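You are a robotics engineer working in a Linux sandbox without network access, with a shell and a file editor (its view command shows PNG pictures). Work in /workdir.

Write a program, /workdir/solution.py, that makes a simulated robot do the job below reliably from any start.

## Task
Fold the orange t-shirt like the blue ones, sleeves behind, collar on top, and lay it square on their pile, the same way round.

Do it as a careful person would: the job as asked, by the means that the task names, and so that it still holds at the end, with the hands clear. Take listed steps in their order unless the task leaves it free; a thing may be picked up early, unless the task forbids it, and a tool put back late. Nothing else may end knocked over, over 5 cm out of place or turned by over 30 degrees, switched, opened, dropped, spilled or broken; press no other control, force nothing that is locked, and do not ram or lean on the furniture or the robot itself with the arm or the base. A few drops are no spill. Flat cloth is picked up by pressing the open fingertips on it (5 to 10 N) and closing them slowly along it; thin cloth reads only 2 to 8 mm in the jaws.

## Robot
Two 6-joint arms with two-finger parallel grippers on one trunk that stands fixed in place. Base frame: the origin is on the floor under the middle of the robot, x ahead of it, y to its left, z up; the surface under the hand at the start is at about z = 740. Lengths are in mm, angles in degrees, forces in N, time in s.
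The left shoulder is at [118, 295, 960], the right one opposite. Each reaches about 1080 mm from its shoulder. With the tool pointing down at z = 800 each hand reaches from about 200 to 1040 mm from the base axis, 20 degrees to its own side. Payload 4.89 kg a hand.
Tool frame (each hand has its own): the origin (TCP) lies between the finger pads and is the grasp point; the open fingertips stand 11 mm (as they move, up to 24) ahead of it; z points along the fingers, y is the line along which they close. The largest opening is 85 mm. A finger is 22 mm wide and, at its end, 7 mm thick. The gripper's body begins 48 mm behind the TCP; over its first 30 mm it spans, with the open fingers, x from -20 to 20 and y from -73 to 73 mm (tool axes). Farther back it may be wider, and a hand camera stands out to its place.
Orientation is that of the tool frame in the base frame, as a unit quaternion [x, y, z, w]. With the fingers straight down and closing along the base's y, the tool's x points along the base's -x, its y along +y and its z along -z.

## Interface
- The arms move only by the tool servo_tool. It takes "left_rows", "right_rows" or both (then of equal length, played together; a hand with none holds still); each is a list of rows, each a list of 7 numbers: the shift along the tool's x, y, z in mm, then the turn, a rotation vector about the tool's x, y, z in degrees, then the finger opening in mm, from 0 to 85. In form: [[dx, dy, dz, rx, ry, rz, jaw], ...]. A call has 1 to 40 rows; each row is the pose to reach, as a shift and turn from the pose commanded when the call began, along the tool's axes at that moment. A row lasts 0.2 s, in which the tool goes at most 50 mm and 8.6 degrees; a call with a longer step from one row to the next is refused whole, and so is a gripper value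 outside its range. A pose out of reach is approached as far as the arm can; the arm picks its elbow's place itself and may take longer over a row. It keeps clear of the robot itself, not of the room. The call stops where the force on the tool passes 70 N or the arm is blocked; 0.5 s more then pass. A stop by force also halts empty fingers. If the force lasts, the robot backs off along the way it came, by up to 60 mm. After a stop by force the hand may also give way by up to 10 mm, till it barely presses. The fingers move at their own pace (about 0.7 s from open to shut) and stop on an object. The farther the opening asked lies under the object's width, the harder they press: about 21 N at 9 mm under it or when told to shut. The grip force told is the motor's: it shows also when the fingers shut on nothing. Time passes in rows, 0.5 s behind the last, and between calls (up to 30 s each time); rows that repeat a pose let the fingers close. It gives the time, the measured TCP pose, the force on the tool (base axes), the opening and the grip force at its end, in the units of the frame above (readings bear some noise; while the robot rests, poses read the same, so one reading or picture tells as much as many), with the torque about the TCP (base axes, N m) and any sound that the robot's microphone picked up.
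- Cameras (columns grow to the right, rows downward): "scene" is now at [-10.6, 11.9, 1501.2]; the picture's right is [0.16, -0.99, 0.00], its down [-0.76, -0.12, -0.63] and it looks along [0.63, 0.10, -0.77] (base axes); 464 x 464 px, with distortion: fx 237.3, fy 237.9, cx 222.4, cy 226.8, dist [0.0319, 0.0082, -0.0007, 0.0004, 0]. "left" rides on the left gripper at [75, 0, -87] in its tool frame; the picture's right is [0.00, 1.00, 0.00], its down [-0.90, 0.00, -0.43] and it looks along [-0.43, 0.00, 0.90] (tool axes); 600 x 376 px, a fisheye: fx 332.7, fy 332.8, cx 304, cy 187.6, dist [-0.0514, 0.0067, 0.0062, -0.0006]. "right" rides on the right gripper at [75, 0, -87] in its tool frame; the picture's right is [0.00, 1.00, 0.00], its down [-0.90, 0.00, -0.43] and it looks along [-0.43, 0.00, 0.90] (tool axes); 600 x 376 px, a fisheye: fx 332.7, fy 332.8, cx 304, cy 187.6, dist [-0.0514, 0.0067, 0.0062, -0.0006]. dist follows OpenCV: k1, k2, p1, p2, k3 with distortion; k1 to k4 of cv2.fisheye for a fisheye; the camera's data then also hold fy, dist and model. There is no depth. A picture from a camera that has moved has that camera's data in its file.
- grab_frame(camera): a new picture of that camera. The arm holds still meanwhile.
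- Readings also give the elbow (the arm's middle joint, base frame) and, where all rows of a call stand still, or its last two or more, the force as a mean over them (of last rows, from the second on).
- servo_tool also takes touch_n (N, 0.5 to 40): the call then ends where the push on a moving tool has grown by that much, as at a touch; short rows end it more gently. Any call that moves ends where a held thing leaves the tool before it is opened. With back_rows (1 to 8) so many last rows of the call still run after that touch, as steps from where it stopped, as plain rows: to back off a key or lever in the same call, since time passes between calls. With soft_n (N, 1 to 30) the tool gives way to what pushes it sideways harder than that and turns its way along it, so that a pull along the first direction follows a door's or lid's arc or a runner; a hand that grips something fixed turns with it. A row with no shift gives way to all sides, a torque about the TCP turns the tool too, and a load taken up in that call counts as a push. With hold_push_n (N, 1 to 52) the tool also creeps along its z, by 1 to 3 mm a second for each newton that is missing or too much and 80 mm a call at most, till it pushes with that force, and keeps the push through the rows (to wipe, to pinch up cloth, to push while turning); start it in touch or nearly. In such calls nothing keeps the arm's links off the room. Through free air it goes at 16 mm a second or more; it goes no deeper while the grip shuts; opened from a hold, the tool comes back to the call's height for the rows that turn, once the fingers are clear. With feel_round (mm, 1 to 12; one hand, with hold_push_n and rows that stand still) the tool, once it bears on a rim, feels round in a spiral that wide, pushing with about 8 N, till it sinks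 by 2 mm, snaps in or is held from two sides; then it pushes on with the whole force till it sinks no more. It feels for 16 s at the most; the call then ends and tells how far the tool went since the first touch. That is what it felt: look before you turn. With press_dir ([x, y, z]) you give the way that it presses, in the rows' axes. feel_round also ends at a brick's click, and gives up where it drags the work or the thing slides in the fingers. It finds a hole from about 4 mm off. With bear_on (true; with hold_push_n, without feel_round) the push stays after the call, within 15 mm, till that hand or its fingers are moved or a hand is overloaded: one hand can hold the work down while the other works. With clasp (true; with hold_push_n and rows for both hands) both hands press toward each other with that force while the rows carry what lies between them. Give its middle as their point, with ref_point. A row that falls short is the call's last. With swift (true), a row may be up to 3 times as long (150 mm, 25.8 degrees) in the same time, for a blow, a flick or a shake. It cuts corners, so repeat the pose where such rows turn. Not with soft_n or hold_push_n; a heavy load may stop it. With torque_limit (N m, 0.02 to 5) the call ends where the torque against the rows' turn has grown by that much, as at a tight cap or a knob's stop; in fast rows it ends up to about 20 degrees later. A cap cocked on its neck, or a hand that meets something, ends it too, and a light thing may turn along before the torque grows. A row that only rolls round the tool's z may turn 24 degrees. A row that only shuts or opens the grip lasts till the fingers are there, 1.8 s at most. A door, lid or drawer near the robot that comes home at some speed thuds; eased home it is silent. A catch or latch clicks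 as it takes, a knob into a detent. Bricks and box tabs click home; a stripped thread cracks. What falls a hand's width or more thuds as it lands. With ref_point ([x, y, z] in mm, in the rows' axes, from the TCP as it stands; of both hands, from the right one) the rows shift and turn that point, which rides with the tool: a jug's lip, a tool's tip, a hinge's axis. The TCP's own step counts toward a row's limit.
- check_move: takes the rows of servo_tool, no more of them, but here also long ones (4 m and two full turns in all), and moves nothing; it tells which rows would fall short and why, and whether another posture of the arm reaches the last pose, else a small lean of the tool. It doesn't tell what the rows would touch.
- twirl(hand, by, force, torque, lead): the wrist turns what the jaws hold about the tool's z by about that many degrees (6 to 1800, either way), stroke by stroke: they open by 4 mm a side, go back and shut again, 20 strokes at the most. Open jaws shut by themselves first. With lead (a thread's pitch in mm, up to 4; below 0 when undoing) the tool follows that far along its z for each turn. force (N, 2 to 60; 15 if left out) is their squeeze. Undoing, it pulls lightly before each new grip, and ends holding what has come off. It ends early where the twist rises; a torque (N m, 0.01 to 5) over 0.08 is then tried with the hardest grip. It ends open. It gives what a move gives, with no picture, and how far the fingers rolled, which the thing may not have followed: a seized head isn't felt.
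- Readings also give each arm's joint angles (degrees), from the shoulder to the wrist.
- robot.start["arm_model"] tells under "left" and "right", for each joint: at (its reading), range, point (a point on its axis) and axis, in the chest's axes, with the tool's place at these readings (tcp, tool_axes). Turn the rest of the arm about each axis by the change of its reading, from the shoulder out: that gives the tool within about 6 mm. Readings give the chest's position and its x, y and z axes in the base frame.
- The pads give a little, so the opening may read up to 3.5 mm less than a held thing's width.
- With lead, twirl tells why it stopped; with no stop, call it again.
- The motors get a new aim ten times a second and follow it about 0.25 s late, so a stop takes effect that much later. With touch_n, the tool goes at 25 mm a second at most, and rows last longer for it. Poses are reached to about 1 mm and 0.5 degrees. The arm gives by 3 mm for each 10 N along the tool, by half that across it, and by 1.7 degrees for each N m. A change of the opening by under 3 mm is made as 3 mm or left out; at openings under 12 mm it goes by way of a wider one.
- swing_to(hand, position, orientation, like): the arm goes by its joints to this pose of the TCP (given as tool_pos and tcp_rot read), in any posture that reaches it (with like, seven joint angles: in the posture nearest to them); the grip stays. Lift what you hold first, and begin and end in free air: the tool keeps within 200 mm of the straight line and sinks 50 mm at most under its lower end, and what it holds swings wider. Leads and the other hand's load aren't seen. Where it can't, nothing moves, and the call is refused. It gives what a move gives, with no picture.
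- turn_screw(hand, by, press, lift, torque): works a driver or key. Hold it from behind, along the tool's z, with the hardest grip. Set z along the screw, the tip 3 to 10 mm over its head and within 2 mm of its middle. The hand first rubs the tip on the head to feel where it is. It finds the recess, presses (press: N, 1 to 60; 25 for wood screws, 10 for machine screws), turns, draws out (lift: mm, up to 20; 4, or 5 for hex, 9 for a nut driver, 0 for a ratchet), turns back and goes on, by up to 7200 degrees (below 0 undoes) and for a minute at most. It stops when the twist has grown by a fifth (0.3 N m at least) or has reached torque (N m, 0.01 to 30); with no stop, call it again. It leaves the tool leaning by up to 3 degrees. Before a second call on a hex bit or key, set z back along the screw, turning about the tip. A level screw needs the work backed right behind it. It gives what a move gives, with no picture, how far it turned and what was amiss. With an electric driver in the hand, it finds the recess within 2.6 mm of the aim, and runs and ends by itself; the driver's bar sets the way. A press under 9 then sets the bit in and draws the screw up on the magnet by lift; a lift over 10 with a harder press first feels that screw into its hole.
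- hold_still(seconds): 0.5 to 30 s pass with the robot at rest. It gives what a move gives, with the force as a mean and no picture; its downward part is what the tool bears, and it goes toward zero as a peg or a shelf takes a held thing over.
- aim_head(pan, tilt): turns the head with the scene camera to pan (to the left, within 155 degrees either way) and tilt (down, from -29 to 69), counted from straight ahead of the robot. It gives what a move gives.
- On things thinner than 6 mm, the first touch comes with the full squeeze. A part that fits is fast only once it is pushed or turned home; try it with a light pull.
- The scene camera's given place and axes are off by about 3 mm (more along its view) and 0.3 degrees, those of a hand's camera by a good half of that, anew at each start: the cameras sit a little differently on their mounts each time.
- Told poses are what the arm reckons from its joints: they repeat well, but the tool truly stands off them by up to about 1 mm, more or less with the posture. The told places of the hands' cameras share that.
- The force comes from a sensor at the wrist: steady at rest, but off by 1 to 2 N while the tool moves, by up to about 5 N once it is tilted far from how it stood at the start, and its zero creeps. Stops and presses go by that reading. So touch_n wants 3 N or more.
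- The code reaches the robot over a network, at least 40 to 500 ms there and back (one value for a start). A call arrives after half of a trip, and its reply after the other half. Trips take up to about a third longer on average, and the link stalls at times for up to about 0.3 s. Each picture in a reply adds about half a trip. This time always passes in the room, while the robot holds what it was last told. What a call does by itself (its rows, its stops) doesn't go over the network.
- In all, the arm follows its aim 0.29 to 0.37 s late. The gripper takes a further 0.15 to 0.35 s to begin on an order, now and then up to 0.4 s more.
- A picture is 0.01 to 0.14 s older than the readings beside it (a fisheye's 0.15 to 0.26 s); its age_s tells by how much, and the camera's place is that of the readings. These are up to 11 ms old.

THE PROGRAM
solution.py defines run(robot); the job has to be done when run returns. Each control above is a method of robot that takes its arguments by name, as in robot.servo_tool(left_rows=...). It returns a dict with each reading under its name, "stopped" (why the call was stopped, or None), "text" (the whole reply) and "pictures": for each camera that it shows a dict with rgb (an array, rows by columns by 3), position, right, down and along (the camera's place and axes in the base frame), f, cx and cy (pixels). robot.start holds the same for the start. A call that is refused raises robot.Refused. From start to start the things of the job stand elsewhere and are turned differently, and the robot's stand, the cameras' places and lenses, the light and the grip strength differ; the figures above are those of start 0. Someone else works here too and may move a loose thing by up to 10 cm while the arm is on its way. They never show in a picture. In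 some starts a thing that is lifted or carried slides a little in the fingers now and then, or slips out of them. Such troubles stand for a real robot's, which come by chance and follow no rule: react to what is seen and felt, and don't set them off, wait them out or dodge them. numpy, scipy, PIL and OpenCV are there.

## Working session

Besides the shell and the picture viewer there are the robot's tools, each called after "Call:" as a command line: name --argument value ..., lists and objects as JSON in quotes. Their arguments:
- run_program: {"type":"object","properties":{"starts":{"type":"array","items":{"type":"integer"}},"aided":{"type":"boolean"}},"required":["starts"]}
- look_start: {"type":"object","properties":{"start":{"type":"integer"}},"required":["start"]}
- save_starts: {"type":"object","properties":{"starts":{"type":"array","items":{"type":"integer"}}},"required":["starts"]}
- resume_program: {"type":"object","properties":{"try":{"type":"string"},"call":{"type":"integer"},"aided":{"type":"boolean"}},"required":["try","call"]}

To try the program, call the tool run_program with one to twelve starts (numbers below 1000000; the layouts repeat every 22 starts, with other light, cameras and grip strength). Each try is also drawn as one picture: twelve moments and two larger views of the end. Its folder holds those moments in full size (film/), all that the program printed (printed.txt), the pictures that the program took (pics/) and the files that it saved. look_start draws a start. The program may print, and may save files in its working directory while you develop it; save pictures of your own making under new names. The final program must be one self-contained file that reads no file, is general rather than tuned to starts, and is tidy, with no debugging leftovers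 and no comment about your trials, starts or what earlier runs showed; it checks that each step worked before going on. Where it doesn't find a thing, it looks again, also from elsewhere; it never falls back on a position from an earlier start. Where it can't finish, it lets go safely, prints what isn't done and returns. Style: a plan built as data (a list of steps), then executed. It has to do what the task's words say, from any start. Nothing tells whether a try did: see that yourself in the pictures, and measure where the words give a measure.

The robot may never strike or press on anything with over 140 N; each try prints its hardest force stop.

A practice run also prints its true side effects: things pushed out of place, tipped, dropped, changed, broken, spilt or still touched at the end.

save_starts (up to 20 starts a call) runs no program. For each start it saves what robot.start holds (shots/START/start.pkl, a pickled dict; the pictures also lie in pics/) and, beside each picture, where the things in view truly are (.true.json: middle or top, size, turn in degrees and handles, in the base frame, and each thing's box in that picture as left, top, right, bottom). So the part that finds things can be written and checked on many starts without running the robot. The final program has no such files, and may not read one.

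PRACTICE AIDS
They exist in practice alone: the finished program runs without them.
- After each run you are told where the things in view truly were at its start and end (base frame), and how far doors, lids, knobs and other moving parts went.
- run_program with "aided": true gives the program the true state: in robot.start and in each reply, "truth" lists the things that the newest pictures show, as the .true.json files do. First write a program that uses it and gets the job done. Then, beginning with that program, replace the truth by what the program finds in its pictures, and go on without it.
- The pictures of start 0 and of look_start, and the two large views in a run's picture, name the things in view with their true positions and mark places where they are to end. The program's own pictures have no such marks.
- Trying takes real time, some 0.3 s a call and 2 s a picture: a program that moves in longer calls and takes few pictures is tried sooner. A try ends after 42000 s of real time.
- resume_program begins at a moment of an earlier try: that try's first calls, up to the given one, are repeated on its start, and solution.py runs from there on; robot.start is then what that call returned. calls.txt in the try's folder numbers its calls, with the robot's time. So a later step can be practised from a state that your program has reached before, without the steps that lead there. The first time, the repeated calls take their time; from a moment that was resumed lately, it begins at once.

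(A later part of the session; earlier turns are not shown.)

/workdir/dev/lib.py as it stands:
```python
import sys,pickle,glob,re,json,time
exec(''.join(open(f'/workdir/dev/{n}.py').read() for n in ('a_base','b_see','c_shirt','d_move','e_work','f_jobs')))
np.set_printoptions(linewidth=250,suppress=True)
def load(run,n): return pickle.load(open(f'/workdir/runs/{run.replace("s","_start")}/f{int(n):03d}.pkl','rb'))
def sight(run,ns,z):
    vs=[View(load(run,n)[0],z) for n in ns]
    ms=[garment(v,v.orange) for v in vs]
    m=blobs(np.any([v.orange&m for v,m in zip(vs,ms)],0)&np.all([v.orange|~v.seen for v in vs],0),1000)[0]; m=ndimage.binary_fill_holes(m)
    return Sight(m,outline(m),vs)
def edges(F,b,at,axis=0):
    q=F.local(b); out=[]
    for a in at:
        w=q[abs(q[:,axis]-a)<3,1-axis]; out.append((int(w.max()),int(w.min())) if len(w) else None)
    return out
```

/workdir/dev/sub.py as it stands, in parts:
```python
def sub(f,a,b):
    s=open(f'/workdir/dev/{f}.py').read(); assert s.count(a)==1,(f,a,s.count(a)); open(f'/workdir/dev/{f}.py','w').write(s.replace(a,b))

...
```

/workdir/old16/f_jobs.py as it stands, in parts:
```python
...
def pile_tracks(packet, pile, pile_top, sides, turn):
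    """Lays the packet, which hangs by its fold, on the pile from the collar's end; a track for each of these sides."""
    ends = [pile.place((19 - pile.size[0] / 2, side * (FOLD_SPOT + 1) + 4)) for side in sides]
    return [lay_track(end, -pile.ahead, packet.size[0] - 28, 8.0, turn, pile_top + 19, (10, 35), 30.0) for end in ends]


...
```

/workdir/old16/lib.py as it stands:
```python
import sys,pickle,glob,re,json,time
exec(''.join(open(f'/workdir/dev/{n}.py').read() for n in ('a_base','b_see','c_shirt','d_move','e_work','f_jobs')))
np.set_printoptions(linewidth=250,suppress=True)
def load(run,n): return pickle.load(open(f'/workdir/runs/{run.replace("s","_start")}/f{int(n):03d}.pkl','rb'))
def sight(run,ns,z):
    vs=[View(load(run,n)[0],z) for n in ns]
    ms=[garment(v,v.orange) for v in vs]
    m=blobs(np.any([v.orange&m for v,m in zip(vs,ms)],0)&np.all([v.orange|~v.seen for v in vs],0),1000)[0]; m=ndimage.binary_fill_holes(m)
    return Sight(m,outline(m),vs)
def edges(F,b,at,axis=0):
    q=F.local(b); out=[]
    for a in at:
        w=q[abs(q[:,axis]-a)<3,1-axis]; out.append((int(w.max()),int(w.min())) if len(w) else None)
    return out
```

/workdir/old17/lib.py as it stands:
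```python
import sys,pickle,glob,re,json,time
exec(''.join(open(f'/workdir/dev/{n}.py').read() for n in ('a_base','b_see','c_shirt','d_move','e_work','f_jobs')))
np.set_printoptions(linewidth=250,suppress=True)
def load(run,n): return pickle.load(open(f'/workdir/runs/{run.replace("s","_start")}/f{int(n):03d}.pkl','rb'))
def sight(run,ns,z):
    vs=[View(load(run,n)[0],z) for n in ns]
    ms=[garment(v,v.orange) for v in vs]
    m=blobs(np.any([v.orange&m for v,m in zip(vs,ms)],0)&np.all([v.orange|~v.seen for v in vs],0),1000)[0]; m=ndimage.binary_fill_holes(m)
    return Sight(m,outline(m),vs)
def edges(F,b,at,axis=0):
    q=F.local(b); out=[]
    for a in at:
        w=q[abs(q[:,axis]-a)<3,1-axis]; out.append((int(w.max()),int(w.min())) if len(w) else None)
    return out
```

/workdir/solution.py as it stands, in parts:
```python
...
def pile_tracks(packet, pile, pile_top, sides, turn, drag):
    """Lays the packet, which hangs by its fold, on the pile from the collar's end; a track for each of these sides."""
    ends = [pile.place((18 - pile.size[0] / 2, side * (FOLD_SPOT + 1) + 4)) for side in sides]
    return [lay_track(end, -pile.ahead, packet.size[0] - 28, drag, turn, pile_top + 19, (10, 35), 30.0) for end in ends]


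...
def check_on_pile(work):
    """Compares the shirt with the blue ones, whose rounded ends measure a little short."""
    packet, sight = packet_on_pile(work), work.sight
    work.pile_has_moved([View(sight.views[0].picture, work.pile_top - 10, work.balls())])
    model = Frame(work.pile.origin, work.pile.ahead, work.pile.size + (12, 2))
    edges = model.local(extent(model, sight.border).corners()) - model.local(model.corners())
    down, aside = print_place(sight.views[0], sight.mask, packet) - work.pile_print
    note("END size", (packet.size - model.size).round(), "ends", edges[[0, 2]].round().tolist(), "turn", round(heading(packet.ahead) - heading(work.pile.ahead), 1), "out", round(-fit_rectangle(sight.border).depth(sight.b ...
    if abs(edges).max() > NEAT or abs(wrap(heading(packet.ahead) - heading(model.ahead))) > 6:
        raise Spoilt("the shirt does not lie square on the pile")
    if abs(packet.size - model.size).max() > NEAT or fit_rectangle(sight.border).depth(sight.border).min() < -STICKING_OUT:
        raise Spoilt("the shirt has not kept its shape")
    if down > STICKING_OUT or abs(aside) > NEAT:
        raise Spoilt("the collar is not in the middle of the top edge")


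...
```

```bash
cd /workdir && cat dev/c_shirt.py && cat dev/final.py dev/mk.py dev/dryall.sh dev/sub.py
```

```text
# ---------------------------------------------------------------- the shirt's shape
# The left half of a t-shirt's outline as (ahead, left), counted from the top of the collar.

NECK, COLLAR, SHOULDER, SEAM, UPPER_SLEEVE, SLEEVE_TIP, CUFF, ARMPIT, HEM = HALF_SHIRT = np.array(
    [(-10, 0), (0, 56), (-16, 75), (-47, 148), (-80, 205), (-130, 263), (-215, 207), (-206, 173), (-478, 171)], float)
MIRROR = np.array([1.0, -1.0])
WHOLE_SHIRT = np.vstack([HALF_SHIRT, HALF_SHIRT[::-1] * MIRROR])


def match_stretch(border, stretch):
    """Where a stretch of the pattern best fits an outline: the misfit (mm) and the pattern's frame."""
    pattern, ring = resample(stretch, 6.0) @ [1, 1j], border @ [1, 1j]
    best = (np.inf, None)
    for pull in (0.9, 0.93, 0.96, 1.0, 1.04):
        runs = ring[(np.arange(len(ring))[:, None] + np.round(np.arange(len(pattern)) * 3 * pull).astype(int)) % len(ring)]
        a, b = pattern - pattern.mean(), runs - runs.mean(1, keepdims=True)
        turns = np.exp(1j * np.angle(b @ a.conj()))
        misfits = np.sqrt(np.mean(abs(b - turns[:, None] * a) ** 2, axis=1))
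        i = np.argmin(misfits)
        if misfits[i] < best[0]:
            origin = runs[i].mean() - turns[i] * pattern.mean()
            best = (misfits[i], Frame((origin.real, origin.imag), (turns[i].real, turns[i].imag)))
    return best


def find_shoulder(border):
    """The collar with one spread shoulder and sleeve: the misfit and the pattern's frame."""
    stretch = np.vstack([HALF_SHIRT[:7], (CUFF + ARMPIT) / 2])
    return min(match_stretch(border, stretch), match_stretch(border, stretch[::-1] * MIRROR), key=lambda match: match[0])


def top_edge(left):
    return np.array([np.interp(abs(left), HALF_SHIRT[:6, 1], HALF_SHIRT[:6, 0]), left])


def inset(ahead):
    """How much narrower than the pile a side is folded, since it springs back, most at the hem."""
    return np.interp(ahead, (HEM[0], SLEEVE_TIP[0]), (23, 3))


def pattern(left=np.inf, right=np.inf):
    """The outline of the shirt with its sides folded in for these half widths."""
    ahead, across = resample(WHOLE_SHIRT, 2.0).T
    return np.column_stack([ahead, np.clip(across, inset(ahead) - right, left - inset(ahead))])


def fit_pattern(border, shape, ahead, cut_off):
    """The frame that lays a shape, as `cut_off` leaves it, over an outline; it is turned about as `ahead` tells."""
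    shape, tree = resample(shape, 8.0), cKDTree(border)
    middle = shape.mean(0)

    def frame(v):
        about = Frame(border.mean(0) + v[:2], direction(heading(ahead) + v[2] / 4))
        return Frame(about.place(-middle), about.ahead)

    v = np.zeros(3)
    for reach in (30.0, 6.0):
        v = optimize.least_squares(lambda v: tree.query(cut_off(frame(v).place(shape)))[0], v, loss="cauchy", f_scale=reach).x
    return frame(v)


def crossing(frame, border, axis, at, sign):
    """The outermost place where the border crosses the line at which that coordinate of the frame is `at`."""
    local = frame.local(border)
    return border[np.argmax(sign * local[:, 1 - axis] - 20 * np.maximum(abs(local[:, axis] - at) - 3, 0))]


def outermost(border, way):
    return border[np.argmax(border @ way)]


def nearest(border, place):
    return border[np.argmin(np.linalg.norm(border - place, axis=1))]


def filled(polygon):
    return cv2.fillPoly(np.zeros(MAP_SHAPE, np.uint8), [to_cell(polygon).round().astype(np.int32)], 1) > 0


# builds the final solution.py (no dev aids)
import re
src=open('/workdir/dev/head.txt').read()+''.join(open(f'/workdir/dev/{n}.py').read() for n in ('a_base','b_see','c_shirt','d_move','e_work','f_jobs','g_plan'))
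src=''.join(l for l in src.splitlines(True) if not re.match(r'\s*(note\(|snap\(|robot = dev_start|dev_spoil\()',l))
src=re.sub(r'LAST_FRESH_START, TIME_LIMIT = .*','LAST_FRESH_START, TIME_LIMIT = 1200.0, 1700.0',src)
open('/workdir/solution.py','w').write(src.rstrip()+'\n')
import sys,pickle
# mk.py eN 'dict of start -> params'
V={round(pickle.load(open(f'/workdir/shots/{s}/start.pkl','rb'))['pictures']['scene']['f'],1):v for s,v in eval(sys.argv[2]).items()}
src=''.join(open(f'/workdir/dev/{n}.py').read() for n in ('a_base','b_see','c_shirt','d_move','e_work','f_jobs','dbg'))+f'VARIANTS={V}\n'+open(f'/workdir/dev/{sys.argv[1]}.py').read()
open('/workdir/solution.py','w').write(src)
one() { mkdir -p /tmp/w$1 && cd /tmp/w$1 && rm -f * && { PYTHONPATH=$PYTHONPATH:/workdir:/workdir/dev OMP_NUM_THREADS=1 OPENBLAS_NUM_THREADS=1 python3 -B -c "
import solution, fake
solution.run(fake.Fake($1))" 2>&1 >/dev/null | tail -3; cat log.txt; } | awk -v s=$1 '/cost/{o=o" "int($2)} /Error|SETBACK|File/{if($0!=p&&k++<2)o=o" "substr($0,1,90);p=$0} / bed /{if($(NF-1)!=b){b=$(NF-1);bed=$0};n++} /t=/{l=$1" "$2" "$3} END{print "== "s":"bed" n="n" |"o" | "l}'; rm -f /tmp/w$1/*.pkl; }
export -f one; printf '%s\n' "$@" | xargs -P2 -I{} bash -c 'one {}'
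def sub(f,a,b):
    s=open(f'/workdir/dev/{f}.py').read(); assert s.count(a)==1,(f,a,s.count(a)); open(f'/workdir/dev/{f}.py','w').write(s.replace(a,b))

def cut(name,a,b,new):
    f=f'/workdir/dev/{name}.py'; g=open(f).read(); i=g.index(a); j=g.index(b,i+1) if b else len(g); open(f,'w').write(g[:i]+new+g[j:])
```

```bash
cd /workdir && cat dev/e_work.py
```

```text
# ---------------------------------------------------------------- handling cloth

Sight = namedtuple("Sight", "mask border views z")


def paths_of(plan, purpose):
    if plan[1] is None:
        raise Spoilt(f"the hands cannot reach to {purpose}")
    return plan[1]


def part(paths, first, last=None):
    return {h: path[first:last] for h, path in paths.items()}


class Worker(Mover):
    """Looks at the cloth, pinches it up and lets it go."""

    def __init__(self, robot):
        super().__init__(robot)
        self.holding = set()
        self.sight = self.whereabouts = self.shirt = self.rested = self.pile_print = None
        self.pile_drawn = np.zeros(2)
        self.tried, self.lays, self.near_side, self.on_pile, self.spoilt = [], 0, 1, False, False

    def view(self, camera, z):
        """A picture is older than its readings, so the arms first come to rest."""
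        if self.reading is not self.rested:
            self.reading = self.rested = self.robot.hold_still(seconds=0.5)
        return View(self.robot.grab_frame(camera=camera)["pictures"][camera], z, self.balls())

    def viewpoints(self, hand, target):
        usual = heading(self.table.ahead) / 2 - 30 * self.arm[hand].side
        for turn, (back, height, lean) in product(np.arange(-75, 76, 15), ((250, 500, 11), (170, 500, 5), (340, 450, 20))):
            way = direction(usual + turn)
            yield 0.3 * abs(turn) + abs(back - 250) / 8, [pose(target - back * way, TABLE_Z + height, usual + turn, lean * way, 85)]

    def viewpoints_above(self, hand, target):
        for turn in np.arange(-150, 151, 15):
            yaw = heading(self.arm[hand].outward(target)) + turn
            p = pose(target + 39 * direction(yaw), TABLE_Z + 370, yaw, -17 * direction(yaw), 85)
            yield 0.05 * abs(turn) + np.linalg.norm(self.leaning(hand, p) - p), [p]

    def nearer_hand(self, place):
        return min(HANDS, key=lambda h: np.linalg.norm(place - self.arm[h].base[:2]))

    def views_of(self, target, z, above):
        """Views from the free hands, or the nearer hand's alone from straight above."""
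        free, nearer = [h for h in HANDS if h not in self.holding], self.nearer_hand(target)
        options = {nearer: list(self.viewpoints_above(nearer, target))} if above else {h: list(self.viewpoints(h, target)) for h in free}
        paths = self.choose({**options, **{h: [(0.0, [self.at[h]])] for h in self.holding}})[1]
        self.travel({h: paths.get(h, [ASIDE[h]])[0] if paths else HOME[h] for h in free})
        return [self.view(h, z) for h in options]

    def look(self, z=TABLE_Z + 4, above=False):
        """Looks at the shirt, and once more from a better place if it is not where it was left."""
        for _ in range(3):
            views = self.views_of(self.whereabouts, z, above)
            shown = [solid(v.orange & (self.table.depth(MAP_PLACES) > -10), 10) for v in views]
            patches = blobs(solid(np.any(shown, 0) & np.all([cloth | ~v.seen for cloth, v in zip(shown, views)], 0), 4), 5000)
            if not patches:
                self.whereabouts = MAP_PLACES[self.search()[1]].mean(0)
                continue
            self.sight = Sight(patches[0], outline(patches[0]), views, z)
            aimed, self.whereabouts = self.whereabouts, MAP_PLACES[patches[0]].mean(0)
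            if np.linalg.norm(aimed - self.whereabouts) < 160 or self.holding:
                return self.sight
        raise Setback("the orange shirt is not to be seen from close by")

    def search(self):
        """Looks round with the head: its view, and in it the orange shirt and the pile."""
        self.travel(HOME)
        for pan in (0, 25, -25):
            self.robot.aim_head(pan=pan, tilt=50)
            view = self.view("scene", TABLE_Z)
            shirt, pile = garment(view, view.orange), garment(view, view.blue)
            if shirt is not None and (pile is not None or self.pile):
                return view, shirt, pile
        raise Setback("the orange shirt or the blue pile is not to be seen")

    def measure_pile(self, near):
        for _ in range(3):
            views = self.views_of(near, self.pile_top - 10, above=True)
            mask = garment(views[0], views[0].blue)
            if mask is None:
                mask = self.search()[2]
            if mask is None:
                break
            aimed, near = near, MAP_PLACES[mask].mean(0)
            if np.linalg.norm(near - aimed) > 40:
                continue
            if self.pile is None:
                self.pile_top = self.height_under(self.nearer_hand(aimed), views[0], mask)
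            view = View(views[0].picture, self.pile_top - 10)
            mask = garment(view, view.blue)
            pile = mask is not None and folded_frame(view, mask)
            if pile:
                self.pile, self.pile_print = pile, print_place(view, mask, pile)
                return
        raise Setback("the top of the blue pile is not to be made out")

    def height_under(self, hand, view, mask):
        """The height of a patch in a hand's view, from a second view beside it."""
        here = self.at[hand]
        self.travel({hand: changed(here, xy=here[:2] - 110 * self.arm[hand].outward(here))})
        second = self.view(hand, self.pile_top)
        return height_of(MAP_PLACES[~grown(~mask, 16) & second.seen], (view.picture, second.picture), TABLE_Z + np.arange(10.0, 150.0))

    def pile_has_moved(self, views):
        """Follows the pile in views in which the shirt hides some of it."""
        pile = follow_pile(self.pile, views)
        note("follow", self.pile.local(pile.origin).round(), round(heading(pile.ahead) - heading(self.pile.ahead), 1))
        moved = np.linalg.norm(pile.corners() - self.pile.corners(), axis=1).max() > 22
        if moved:
            self.pile = pile
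        return moved

    def push_pile(self, shift):
        """Slides the pile along one of its axes, with the open fingertips against the lowest shirt."""
        way = unit(shift)
        edge = self.pile.origin - abs(self.pile.axes @ way) @ self.pile.size / 2 * way

        def ways(hand):
            facing = heading(self.arm[hand].outward(edge))
            for flip, lean in product((0, 180), (25, 12, 0)):
                twist = wrap(heading(way) + flip - facing)
                p = pose(edge - 48 * way, TABLE_Z + 4, facing + twist, lean * way, 85)
                p = raised(p, tip_drop(p))
                path = np.array([raised(p, HOVER), p, raised(changed(p, xy=edge + shift - 8 * way), HOVER)])
                yield 25 - lean + 0.03 * abs(twist) if self.room_for(hand, path)[0].min() >= 15 else np.inf, path

        plan = min((self.choose({h: list(ways(h))}) for h in HANDS), key=lambda plan: plan[0])
        if plan[1] is None:
            raise Setback("no hand can reach to push the pile")
        (hand, (over, start, end)), = plan[1].items()
        note("push", hand, start.round(), end.round())
        self.travel({**ASIDE, hand: over})
        self.go({hand: [raised(start, 70)]})
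        self.follow({hand: [start, changed(end, z=start[2])]}, 20.0, touch_n=30.0)
        back = changed(self.at[hand], xy=self.at[hand][:2] - 35 * way)
        self.follow({hand: [raised(back, 5), raised(back, HOVER)]})
        self.sight = None

    def check_unmoved(self, hand):
        """From just above a pinch: the cloth must still lie as it did at the last look."""
        view = self.view(hand, self.sight.z)
        near = view.seen & (np.linalg.norm(MAP_PLACES - self.at[hand][:2], axis=2) < 60)
        gone = self.sight.mask & ~grown(solid(view.orange, 10), 10)
        come = view.orange & (view.warmth > 0.45) & ~grown(self.sight.mask, 20)
        note("unmoved", np.sum(gone & near) * 4, np.sum(come & near) * 4)
        if np.sum((gone | come) & near) * CELL**2 > 600:
            self.sight = None
            raise Setback("the shirt has been moved")

    def pinch(self, paths, heaped=False):
        """Presses the open fingertips on the cloth at the start of each path and closes them; a heap is felt for."""
        poses = {h: path[1] for h, path in paths.items() if h not in self.holding}
        self.travel({h: paths[h][0] if h in paths else ASIDE[h] for h in HANDS if h not in self.holding})
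        for h in poses:
            self.check_unmoved(h)
        inward = {h: way_into(self.sight.mask, p[:2]) for h, p in poses.items()}
        self.sight, zero = None, {h: self.force(h)[2] for h in poses}
        if heaped:
            self.follow({h: [p] for h, p in poses.items()}, 10.0, touch_n=6.0)
            poses = {h: self.at[h] for h in poses}
        for push in (6.0, 9.0, 9.0):
            self.go({h: [raised(p, 24), raised(p, 8), p] for h, p in poses.items()})
            pressed = {h: raised(p, np.clip((self.force(h)[2] - zero[h] - push) / 2.1, -3, 10)) for h, p in poses.items()}
            if self.follow({h: [p, changed(p, jaw=0)] for h, p in pressed.items()}):
                self.go({h: [changed(p, jaw=0)] for h, p in pressed.items()})
            self.holding |= {h for h in poses if self.has_cloth(h)}
            poses = {h: changed(p, xy=p[:2] + 9 * inward[h]) for h, p in poses.items() if h not in self.holding}
            if not poses:
                return
            self.go({h: [raised(self.at[h], 24), raised(p, 24)] for h, p in poses.items()})
        raise Setback("the fingers caught no cloth")

    def bring(self, paths, pace=45.0):
        """Moves hands that hold the cloth."""
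        try:
            self.go(paths, pace)
        except Setback as setback:
            raise Spoilt(str(setback)) from None
        if not all(map(self.has_cloth, self.holding)):
            raise Spoilt("the cloth slipped out of the fingers")

    def plan_onward(self, *choices):
        """Paths for hands that hold the cloth, along the first set of tracks that is within reach."""
        for tracks in choices:
            plan = self.plan_pinches({h: (None, track) for h, track in tracks.items()})
            if plan[1]:
                break
        return paths_of(plan, "carry the shirt")

    def let_go(self, paths):
        """Plays the last three poses of the paths: open, draw back, rise."""
        self.holding -= set(paths)
        try:
            self.go(part(paths, -3, -2))
            self.go(part(paths, -2), [20, 45])
        except Setback:
            self.free_hands()

    def free_hands(self):
        """After a setback: lays down what is still held, opens the hands and lifts them clear."""
        self.holding = set(filter(self.has_cloth, self.holding))
        for h in sorted(HANDS, key=lambda h: h in self.holding):
            if h in self.holding and self.at[h][2] > self.pile_top + 60:
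                shift = self.open_place(300, 330) - np.mean([self.at[k][:2] for k in self.holding], 0)
                for share in (1.0, 0.6, 0.0):
                    paths = self.plan_pinches({k: (None, [pose(self.at[k][:2] + share * shift, z) for z in (self.at[k][2], self.pile_top + 50)])
                                               for k in self.holding})[1]
                    if paths and not self.follow(part(paths, 2)):
                        break
            if self.at[h][2] < TABLE_Z + 200 or self.at[h][6] == 0:
                self.follow({h: [changed(self.at[h], jaw=max(self.at[h][6], 40))]})
                for path in (leaving(self.at[h], self.at[h][6]), [raised(self.at[h], 100)]):
                    if self.margin({h: self.leaning(h, path)}) >= 0:
                        self.follow({h: self.leaning(h, path)})
                        break
            if h in self.holding:
                self.holding.remove(h)
                self.tried, self.sight = self.tried[-1:] + [self.at[h][:2]], None
            if self.holding:
                with suppress(Setback):
                    self.travel({h: ASIDE[h]})

    def on_table(self, places, margin=-10.0):
        """The places, with those beyond a margin inside the table's near edge moved onto it."""
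        return places + np.outer(np.maximum(margin - self.table.size[0] / 2 - self.table.local(places)[:, 0], 0), self.table.ahead)

    def surface_under(self, place):
        return self.pile_top if self.pile.depth(place) > 0 else TABLE_Z

    def open_place(self, from_edge, from_pile, least=0.0):
        """A place on the free part of the table: so far from its near edge and left of the pile, and `least` ahead of the robot."""
        place = self.table.place((from_edge - self.table.size[0] / 2, self.table.local(self.pile.corners())[:, 1].max() + from_pile))
        return place + max(0.0, least - place @ self.table.ahead) * self.table.ahead
```

```bash
cd /workdir && python3 - <<'E'
exec(open('/workdir/dev/sub.py').read())
sub('f_jobs','(18 - pile.size[0] / 2,','(19 - pile.size[0] / 2,')
sub('g_plan','work.pile.size + (12, 2))','work.pile.size + (9, 3))')
sub('c_shirt','(23, 3))','(22, 1))')
E
python3 dev/mk.py g_plan "{}" && time bash dev/dryall.sh 2 10 14 0; python3 dev/final.py; python3 /tmp/lint.py; wc -l solution.py
```

```text
== 10:   bed [ 667. -483.] -125 73.9 351.1 False n=25 | 14 170 49 21 | #122 84s t=127.9
== 2:   bed [884. 331.] 70 22.9 97.9 False n=4 | 3 4 23 23 | #123 128s t=128.5
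== 14:   bed [909. 444.] 80 78.2 214.1 False n=14 | 9 41 30 28 | #106 69s t=111.0
== 0:   bed [592. 441.] 100 8.4 73.5 False n=2 | 5 4 46 17 | #106 70s t=108.0
unused globals ['SHOULDER', 'NECK', 'UPPER_SLEEVE']
unused defs []
unused attrs set()
longest [140, 142, 142, 143, 143, 144, 145, 145, 149, 157, 159, 176]
1621 solution.py
real	3m21.407s
user	5m37.030s
sys	0m15.269s
```

```bash
cd /workdir && mkdir -p old18 && cp dev/*.py old18/ && tail -30 solution.py
```

```text
    Step("fold one side and its sleeve in", partial(fold_side, count=1), partial(check_side, count=1), 3, AFRESH),
    Step("fold the other side and its sleeve in", partial(fold_side, count=2), partial(check_side, count=2), 3, AFRESH),
    Step("fold the shirt in half", fold_in_half, check_packet, 3, AFRESH),
    Step("have the pile within reach of both hands", draw_pile_near, check_reach, 4),
    Step("lay the shirt square on the pile, collar on top", lay_on_pile, check_on_pile, 3, AFRESH),
    Step("leave the pile where it stood", put_pile_back, check_pile_back, 4, AFRESH),
]
LAST_FRESH_START, TIME_LIMIT = 1200.0, 1700.0


def run(robot):
    work, names, index, tries = Worker(robot), [step.name for step in PLAN], 0, 0
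    while index < len(PLAN):
        step = PLAN[index]
        try:
            step.action(work)
            step.check(work)
            index, tries = index + 1, 0
        except (Setback, robot.Refused) as setback:
            print(f"Setback ({step.name}): {setback}.")
            work.free_hands()
            tries += 1
            stuck = tries == step.tries or isinstance(setback, Spoilt) and step.resume_at
            if stuck and step.resume_at and work.reading["t"] < LAST_FRESH_START:
                index, tries, work.spoilt, work.sight = names.index(step.resume_at), 0, True, None
            elif stuck or work.reading["t"] > TIME_LIMIT:
                with suppress(Setback, robot.Refused):
                    put_pile_back(work)
                print("Not done:", "; ".join(names[index:]))
                return
```

Call:
run_program --starts '[1044,1066,1024,1025,1026,1027,1028,1029,1030,1031,1032,1033]'

```text
start 1044: the program ran to its end; ended at 1499 s after 641 calls; force stops 0; side effects: none; picture: runs/018_start1044/film.png
truly, at the start (base frame, mm): orange t-shirt middle [741.0, -318.0, 770.0], its own corners (two of the hem, then the upper outer ends) [[711.0, -243.0, 742.0], [711.0, -326.0, 745.0], [665.0, -359.0, 741.0], [779.0, -220.0, 741.0]], the middle of its top edge [781.0, -411.0, 749.0], 17% lying open; folded blue t-shirt middle [532.0, -528.0, 771.0], turned -151.0 degrees; folded blue t-shirt middle [539.0, -535.0, 750.0], turned -154.0 degrees
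truly, at the end (base frame, mm): orange t-shirt middle [537.0, -516.0, 792.0], its own corners (two of the hem, then the upper outer ends) [[659.0, -531.0, 786.0], [529.0, -669.0, 750.0], [591.0, -494.0, 790.0], [582.0, -535.0, 786.0]], the middle of its top edge [599.0, -633.0, 782.0], 31% lying open; folded blue t-shirt middle [544.0, -516.0, 771.0], turned -132.0 degrees; folded blue t-shirt middle [553.0, -516.0, 750.0], turned -134.0 degrees
Setback (lay the shirt square on the pile, collar on top): the shirt has not kept its shape.
Setback (open the shirt out): the collar does not lie open yet.
Setback (lay the shirt flat, face down): the shirt has lost its shape.
Setback (lay the shirt square on the pile, collar on top): the shirt does not lie square on the pile.
Setback (open the shirt out): the collar does not lie open yet.
Setback (open the shirt out): the collar does not lie open yet.
Setback (fold the other side and its sleeve in): something still sticks out at the side.
Setback (lay the shirt square on the pile, collar on top): the hands cannot reach to lay the shirt on the pile.
Setback (open the shirt out): the collar does not lie open yet.
Setback (open the shirt out): the collar does not lie open yet.
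Setback (fold the other side and its sleeve in): something still sticks out at the side.
Setback (lay the shirt square on the pile, collar on top): the shirt has not kept its shape.
Not done: lay the shirt square on the pile, collar on top; leave the pile where it stood

start 1066: the program ran to its end; ended at 334 s after 139 calls; force stops 0; side effects: none; picture: runs/018_start1066/film.png
truly, at the start (base frame, mm): orange t-shirt middle [741.0, -317.0, 770.0], its own corners (two of the hem, then the upper outer ends) [[711.0, -243.0, 742.0], [711.0, -326.0, 745.0], [665.0, -359.0, 741.0], [779.0, -219.0, 741.0]], the middle of its top edge [781.0, -411.0, 749.0], 17% lying open; folded blue t-shirt middle [533.0, -528.0, 771.0], turned -151.0 degrees; folded blue t-shirt middle [539.0, -535.0, 750.0], turned -154.0 degrees
truly, at the end (base frame, mm): orange t-shirt middle [537.0, -516.0, 794.0], its own corners (two of the hem, then the upper outer ends) [[619.0, -600.0, 791.0], [528.0, -676.0, 789.0], [573.0, -515.0, 791.0], [545.0, -553.0, 800.0]], the middle of its top edge [584.0, -618.0, 795.0], 28% lying open; folded blue t-shirt middle [536.0, -521.0, 771.0], turned -146.0 degrees; folded blue t-shirt middle [537.0, -527.0, 750.0], turned -148.0 degrees
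Setback (fold the other side and its sleeve in): something still sticks out at the side.

start 1024: the program ran to its end; ended at 275 s after 109 calls; force stops 0; side effects: none; picture: runs/018_start1024/film.png
truly, at the start (base frame, mm): orange t-shirt middle [476.0, -96.0, 770.0], its own corners (two of the hem, then the upper outer ends) [[406.0, -55.0, 742.0], [457.0, -121.0, 745.0], [440.0, -175.0, 741.0], [447.0, 5.0, 741.0]], the middle of its top edge [564.0, -147.0, 749.0], 18% lying open; folded blue t-shirt middle [597.0, -414.0, 771.0], turned -98.0 degrees; folded blue t-shirt middle [607.0, -418.0, 750.0], turned -101.0 degrees
truly, at the end (base frame, mm): orange t-shirt middle [584.0, -409.0, 796.0], its own corners (two of the hem, then the upper outer ends) [[696.0, -393.0, 801.0], [693.0, -440.0, 795.0], [622.0, -374.0, 799.0], [604.0, -450.0, 793.0]], the middle of its top edge [702.0, -434.0, 797.0], 26% lying open; folded blue t-shirt middle [596.0, -416.0, 771.0], turned -99.0 degrees; folded blue t-shirt middle [606.0, -420.0, 750.0], turned -102.0 degrees

start 1025: the program ran to its end; ended at 292 s after 110 calls; force stops 0; side effects: none; picture: runs/018_start1025/film.png
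truly, at the start (base frame, mm): orange t-shirt middle [448.0, 173.0, 770.0], its own corners (two of the hem, then the upper outer ends) [[369.0, 161.0, 742.0], [449.0, 142.0, 745.0], [471.0, 90.0, 741.0], [362.0, 233.0, 741.0]], the middle of its top edge [549.0, 190.0, 749.0], 18% lying open; folded blue t-shirt middle [398.0, -241.0, 771.0], turned -115.0 degrees; folded blue t-shirt middle [408.0, -237.0, 750.0], turned -117.0 degrees
truly, at the end (base frame, mm): orange t-shirt middle [393.0, -240.0, 795.0], its own corners (two of the hem, then the upper outer ends) [[485.0, -276.0, 794.0], [468.0, -331.0, 790.0], [388.0, -245.0, 792.0], [402.0, -260.0, 789.0]], the middle of its top edge [503.0, -297.0, 781.0], 27% lying open; folded blue t-shirt middle [398.0, -241.0, 771.0], turned -115.0 degrees; folded blue t-shirt middle [408.0, -237.0, 750.0], turned -117.0 degrees

start 1026: the program ran to its end; ended at 468 s after 209 calls; force stops 0; side effects: none; picture: runs/018_start1026/film.png
truly, at the start (base frame, mm): orange t-shirt middle [803.0, -80.0, 770.0], its own corners (two of the hem, then the upper outer ends) [[729.0, -50.0, 742.0], [789.0, -107.0, 745.0], [781.0, -163.0, 741.0], [759.0, 16.0, 741.0]], the middle of its top edge [898.0, -116.0, 749.0], 18% lying open; folded blue t-shirt middle [805.0, -303.0, 771.0], turned -85.0 degrees; folded blue t-shirt middle [817.0, -294.0, 750.0], turned -87.0 degrees
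truly, at the end (base frame, mm): orange t-shirt middle [796.0, -298.0, 796.0], its own corners (two of the hem, then the upper outer ends) [[896.0, -279.0, 797.0], [913.0, -321.0, 785.0], [828.0, -332.0, 801.0], [833.0, -273.0, 798.0]], the middle of its top edge [909.0, -278.0, 790.0], 25% lying open; folded blue t-shirt middle [804.0, -304.0, 771.0], turned -85.0 degrees; folded blue t-shirt middle [816.0, -296.0, 750.0], turned -88.0 degrees
Setback (open the shirt out): the collar does not lie open yet.
Setback (lay the shirt flat, face down): the shirt does not lie flat.
Setback (lay the shirt flat, face down): the shoulders do not lie open.
Setback (lay the shirt flat, face down): the hands cannot reach to lay the shirt flat.

start 1027: the program ran to its end; ended at 224 s after 109 calls; force stops 0; side effects: none; picture: runs/018_start1027/film.png
truly, at the start (base frame, mm): orange t-shirt middle [555.0, -95.0, 770.0], its own corners (two of the hem, then the upper outer ends) [[476.0, -84.0, 742.0], [547.0, -125.0, 745.0], [553.0, -182.0, 741.0], [490.0, -13.0, 741.0]], the middle of its top edge [656.0, -108.0, 749.0], 18% lying open; folded blue t-shirt middle [653.0, -384.0, 771.0], turned -68.0 degrees; folded blue t-shirt middle [662.0, -373.0, 750.0], turned -71.0 degrees
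truly, at the end (base frame, mm): orange t-shirt middle [649.0, -385.0, 796.0], its own corners (two of the hem, then the upper outer ends) [[734.0, -335.0, 793.0], [754.0, -381.0, 796.0], [652.0, -361.0, 797.0], [668.0, -401.0, 796.0]], the middle of its top edge [760.0, -346.0, 783.0], 27% lying open; folded blue t-shirt middle [652.0, -383.0, 771.0], turned -68.0 degrees; folded blue t-shirt middle [660.0, -373.0, 750.0], turned -70.0 degrees

start 1028: the program ran to its end; ended at 255 s after 110 calls; force stops 0; side effects: none; picture: runs/018_start1028/film.png
truly, at the start (base frame, mm): orange t-shirt middle [614.0, 14.0, 770.0], its own corners (two of the hem, then the upper outer ends) [[535.0, 27.0, 742.0], [606.0, -16.0, 745.0], [611.0, -72.0, 741.0], [551.0, 97.0, 741.0]], the middle of its top edge [715.0, -1.0, 749.0], 18% lying open; folded blue t-shirt middle [615.0, -305.0, 771.0], turned -77.0 degrees; folded blue t-shirt middle [625.0, -292.0, 750.0], turned -79.0 degrees
truly, at the end (base frame, mm): orange t-shirt middle [606.0, -305.0, 796.0], its own corners (two of the hem, then the upper outer ends) [[697.0, -256.0, 789.0], [704.0, -305.0, 795.0], [642.0, -261.0, 796.0], [621.0, -324.0, 796.0]], the middle of its top edge [734.0, -284.0, 781.0], 26% lying open; folded blue t-shirt middle [615.0, -305.0, 771.0], turned -77.0 degrees; folded blue t-shirt middle [625.0, -292.0, 750.0], turned -79.0 degrees

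start 1029: the program ran to its end; ended at 363 s after 153 calls; force stops 0; side effects: none; picture: runs/018_start1029/film.png
truly, at the start (base frame, mm): orange t-shirt middle [436.0, 105.0, 770.0], its own corners (two of the hem, then the upper outer ends) [[358.0, 124.0, 742.0], [425.0, 76.0, 745.0], [425.0, 19.0, 741.0], [380.0, 193.0, 741.0]], the middle of its top edge [535.0, 81.0, 749.0], 18% lying open; folded blue t-shirt middle [463.0, -179.0, 771.0], turned -120.0 degrees; folded blue t-shirt middle [473.0, -176.0, 750.0], turned -123.0 degrees
truly, at the end (base frame, mm): orange t-shirt middle [456.0, -179.0, 795.0], its own corners (two of the hem, then the upper outer ends) [[554.0, -215.0, 791.0], [528.0, -267.0, 791.0], [492.0, -162.0, 807.0], [462.0, -188.0, 793.0]], the middle of its top edge [560.0, -245.0, 782.0], 27% lying open; folded blue t-shirt middle [463.0, -179.0, 771.0], turned -120.0 degrees; folded blue t-shirt middle [473.0, -176.0, 750.0], turned -123.0 degrees
Setback (lay the shirt flat, face down): the shirt does not lie flat.
Setback (lay the shirt flat, face down): the shoulders do not lie open.

start 1030: the program ran to its end; ended at 247 s after 110 calls; force stops 0; side effects: none; picture: runs/018_start1030/film.png
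truly, at the start (base frame, mm): orange t-shirt middle [811.0, 129.0, 770.0], its own corners (two of the hem, then the upper outer ends) [[742.0, 171.0, 742.0], [791.0, 104.0, 745.0], [774.0, 50.0, 741.0], [783.0, 230.0, 741.0]], the middle of its top edge [898.0, 76.0, 749.0], 18% lying open
truly, at the end (base frame, mm): orange t-shirt middle [818.0, -302.0, 794.0], its own corners (two of the hem, then the upper outer ends) [[900.0, -232.0, 793.0], [926.0, -304.0, 794.0], [860.0, -267.0, 796.0], [849.0, -303.0, 789.0]], the middle of its top edge [928.0, -249.0, 783.0], 30% lying open; folded blue t-shirt middle [826.0, -300.0, 771.0], turned -63.0 degrees; folded blue t-shirt middle [832.0, -292.0, 750.0], turned -65.0 degrees

start 1031: the program ran to its end; ended at 252 s after 112 calls; force stops 0; side effects: none; picture: runs/018_start1031/film.png
truly, at the start (base frame, mm): orange t-shirt middle [634.0, -26.0, 770.0], its own corners (two of the hem, then the upper outer ends) [[562.0, 8.0, 742.0], [618.0, -52.0, 745.0], [607.0, -108.0, 741.0], [596.0, 71.0, 741.0]], the middle of its top edge [727.0, -68.0, 749.0], 18% lying open; folded blue t-shirt middle [630.0, -305.0, 771.0], turned -62.0 degrees; folded blue t-shirt middle [637.0, -296.0, 750.0], turned -65.0 degrees
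truly, at the end (base frame, mm): orange t-shirt middle [625.0, -311.0, 796.0], its own corners (two of the hem, then the upper outer ends) [[686.0, -210.0, 790.0], [728.0, -295.0, 797.0], [628.0, -271.0, 801.0], [648.0, -316.0, 792.0]], the middle of its top edge [741.0, -265.0, 782.0], 27% lying open; folded blue t-shirt middle [630.0, -306.0, 771.0], turned -63.0 degrees; folded blue t-shirt middle [636.0, -298.0, 750.0], turned -66.0 degrees

start 1032: the program ran to its end; ended at 261 s after 110 calls; force stops 0; side effects: none; picture: runs/018_start1032/film.png
truly, at the start (base frame, mm): orange t-shirt middle [439.0, -54.0, 770.0], its own corners (two of the hem, then the upper outer ends) [[363.0, -30.0, 742.0], [427.0, -82.0, 745.0], [423.0, -139.0, 741.0], [388.0, 38.0, 741.0]], the middle of its top edge [537.0, -83.0, 749.0], 18% lying open; folded blue t-shirt middle [455.0, -336.0, 771.0], turned -65.0 degrees; folded blue t-shirt middle [462.0, -328.0, 750.0], turned -67.0 degrees
truly, at the end (base frame, mm): orange t-shirt middle [440.0, -338.0, 796.0], its own corners (two of the hem, then the upper outer ends) [[523.0, -262.0, 789.0], [548.0, -331.0, 802.0], [445.0, -288.0, 798.0], [477.0, -342.0, 796.0]], the middle of its top edge [549.0, -292.0, 783.0], 27% lying open; folded blue t-shirt middle [454.0, -336.0, 771.0], turned -65.0 degrees; folded blue t-shirt middle [462.0, -328.0, 750.0], turned -67.0 degrees

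start 1033: the program ran to its end; ended at 263 s after 111 calls; force stops 0; side effects: none; picture: runs/018_start1033/film.png
truly, at the start (base frame, mm): orange t-shirt middle [606.0, -41.0, 770.0], its own corners (two of the hem, then the upper outer ends) [[535.0, -4.0, 742.0], [589.0, -67.0, 745.0], [576.0, -122.0, 741.0], [572.0, 58.0, 741.0]], the middle of its top edge [698.0, -87.0, 749.0], 18% lying open; folded blue t-shirt middle [617.0, -291.0, 771.0], turned -104.0 degrees; folded blue t-shirt middle [627.0, -293.0, 750.0], turned -107.0 degrees
truly, at the end (base frame, mm): orange t-shirt middle [614.0, -296.0, 794.0], its own corners (two of the hem, then the upper outer ends) [[718.0, -289.0, 791.0], [706.0, -345.0, 792.0], [664.0, -284.0, 801.0], [626.0, -338.0, 793.0]], the middle of its top edge [728.0, -327.0, 782.0], 28% lying open; folded blue t-shirt middle [617.0, -291.0, 771.0], turned -104.0 degrees; folded blue t-shirt middle [626.0, -293.0, 750.0], turned -107.0 degrees
```

```bash
cd /workdir && python3 dev/endv.py 018 "1044:544:-516:-132 1066:536:-521:-146 1024:596:-416:-99 1025:398:-241:-115 1026:804:-304:-85 1027:652:-383:-68 1028:615:-305:-77 1029:463:-179:-120 1030:826:-300:-63 1031:630:-306:-63 1032:454:-336:-65 1033:617:-291:-104"
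```

```text
1044 beyond collar/fold/left/right [ 5. -4.  5. 20.] size [-3. 21.] turn -2.9 out 6 fill 0.95
1066 beyond collar/fold/left/right [  7. -10.   8.  10.] size [-9. 16.] turn -0.9 out 34 fill 0.78
1024 beyond collar/fold/left/right [-4.  3. -1. -8.] size [ -8. -12.] turn 0.8 out 15 fill 0.91
1025 beyond collar/fold/left/right [ 3. -7. -0.  3.] size [-6. -0.] turn -1.2 out 6 fill 0.95
1026 beyond collar/fold/left/right [  5.  -4.   2. -14.] size [ -8. -15.] turn -0.0 out 18 fill 0.92
1027 beyond collar/fold/left/right [ 2. -9. -7.  4.] size [-14.  -5.] turn -2.9 out 17 fill 0.91
1028 beyond collar/fold/left/right [  8.  -0. -14.   0.] size [  2. -17.] turn -3.9 out 8 fill 0.93
1029 beyond collar/fold/left/right [ -2.  -4. -12.   3.] size [ -7. -10.] turn -0.2 out 5 fill 0.96
1030 beyond collar/fold/left/right [-2. -0.  9.  9.] size [-4. 12.] turn -2.7 out 6 fill 0.95
1031 beyond collar/fold/left/right [-2. -6. -8.  4.] size [-10.  -5.] turn -0.5 out 4 fill 0.97
1032 beyond collar/fold/left/right [-13.   7.   0.   0.] size [-10.  -3.] turn 2.3 out 15 fill 0.92
1033 beyond collar/fold/left/right [  7. -10. -11.   7.] size [-8. -5.] turn -0.2 out 10 fill 0.96
```

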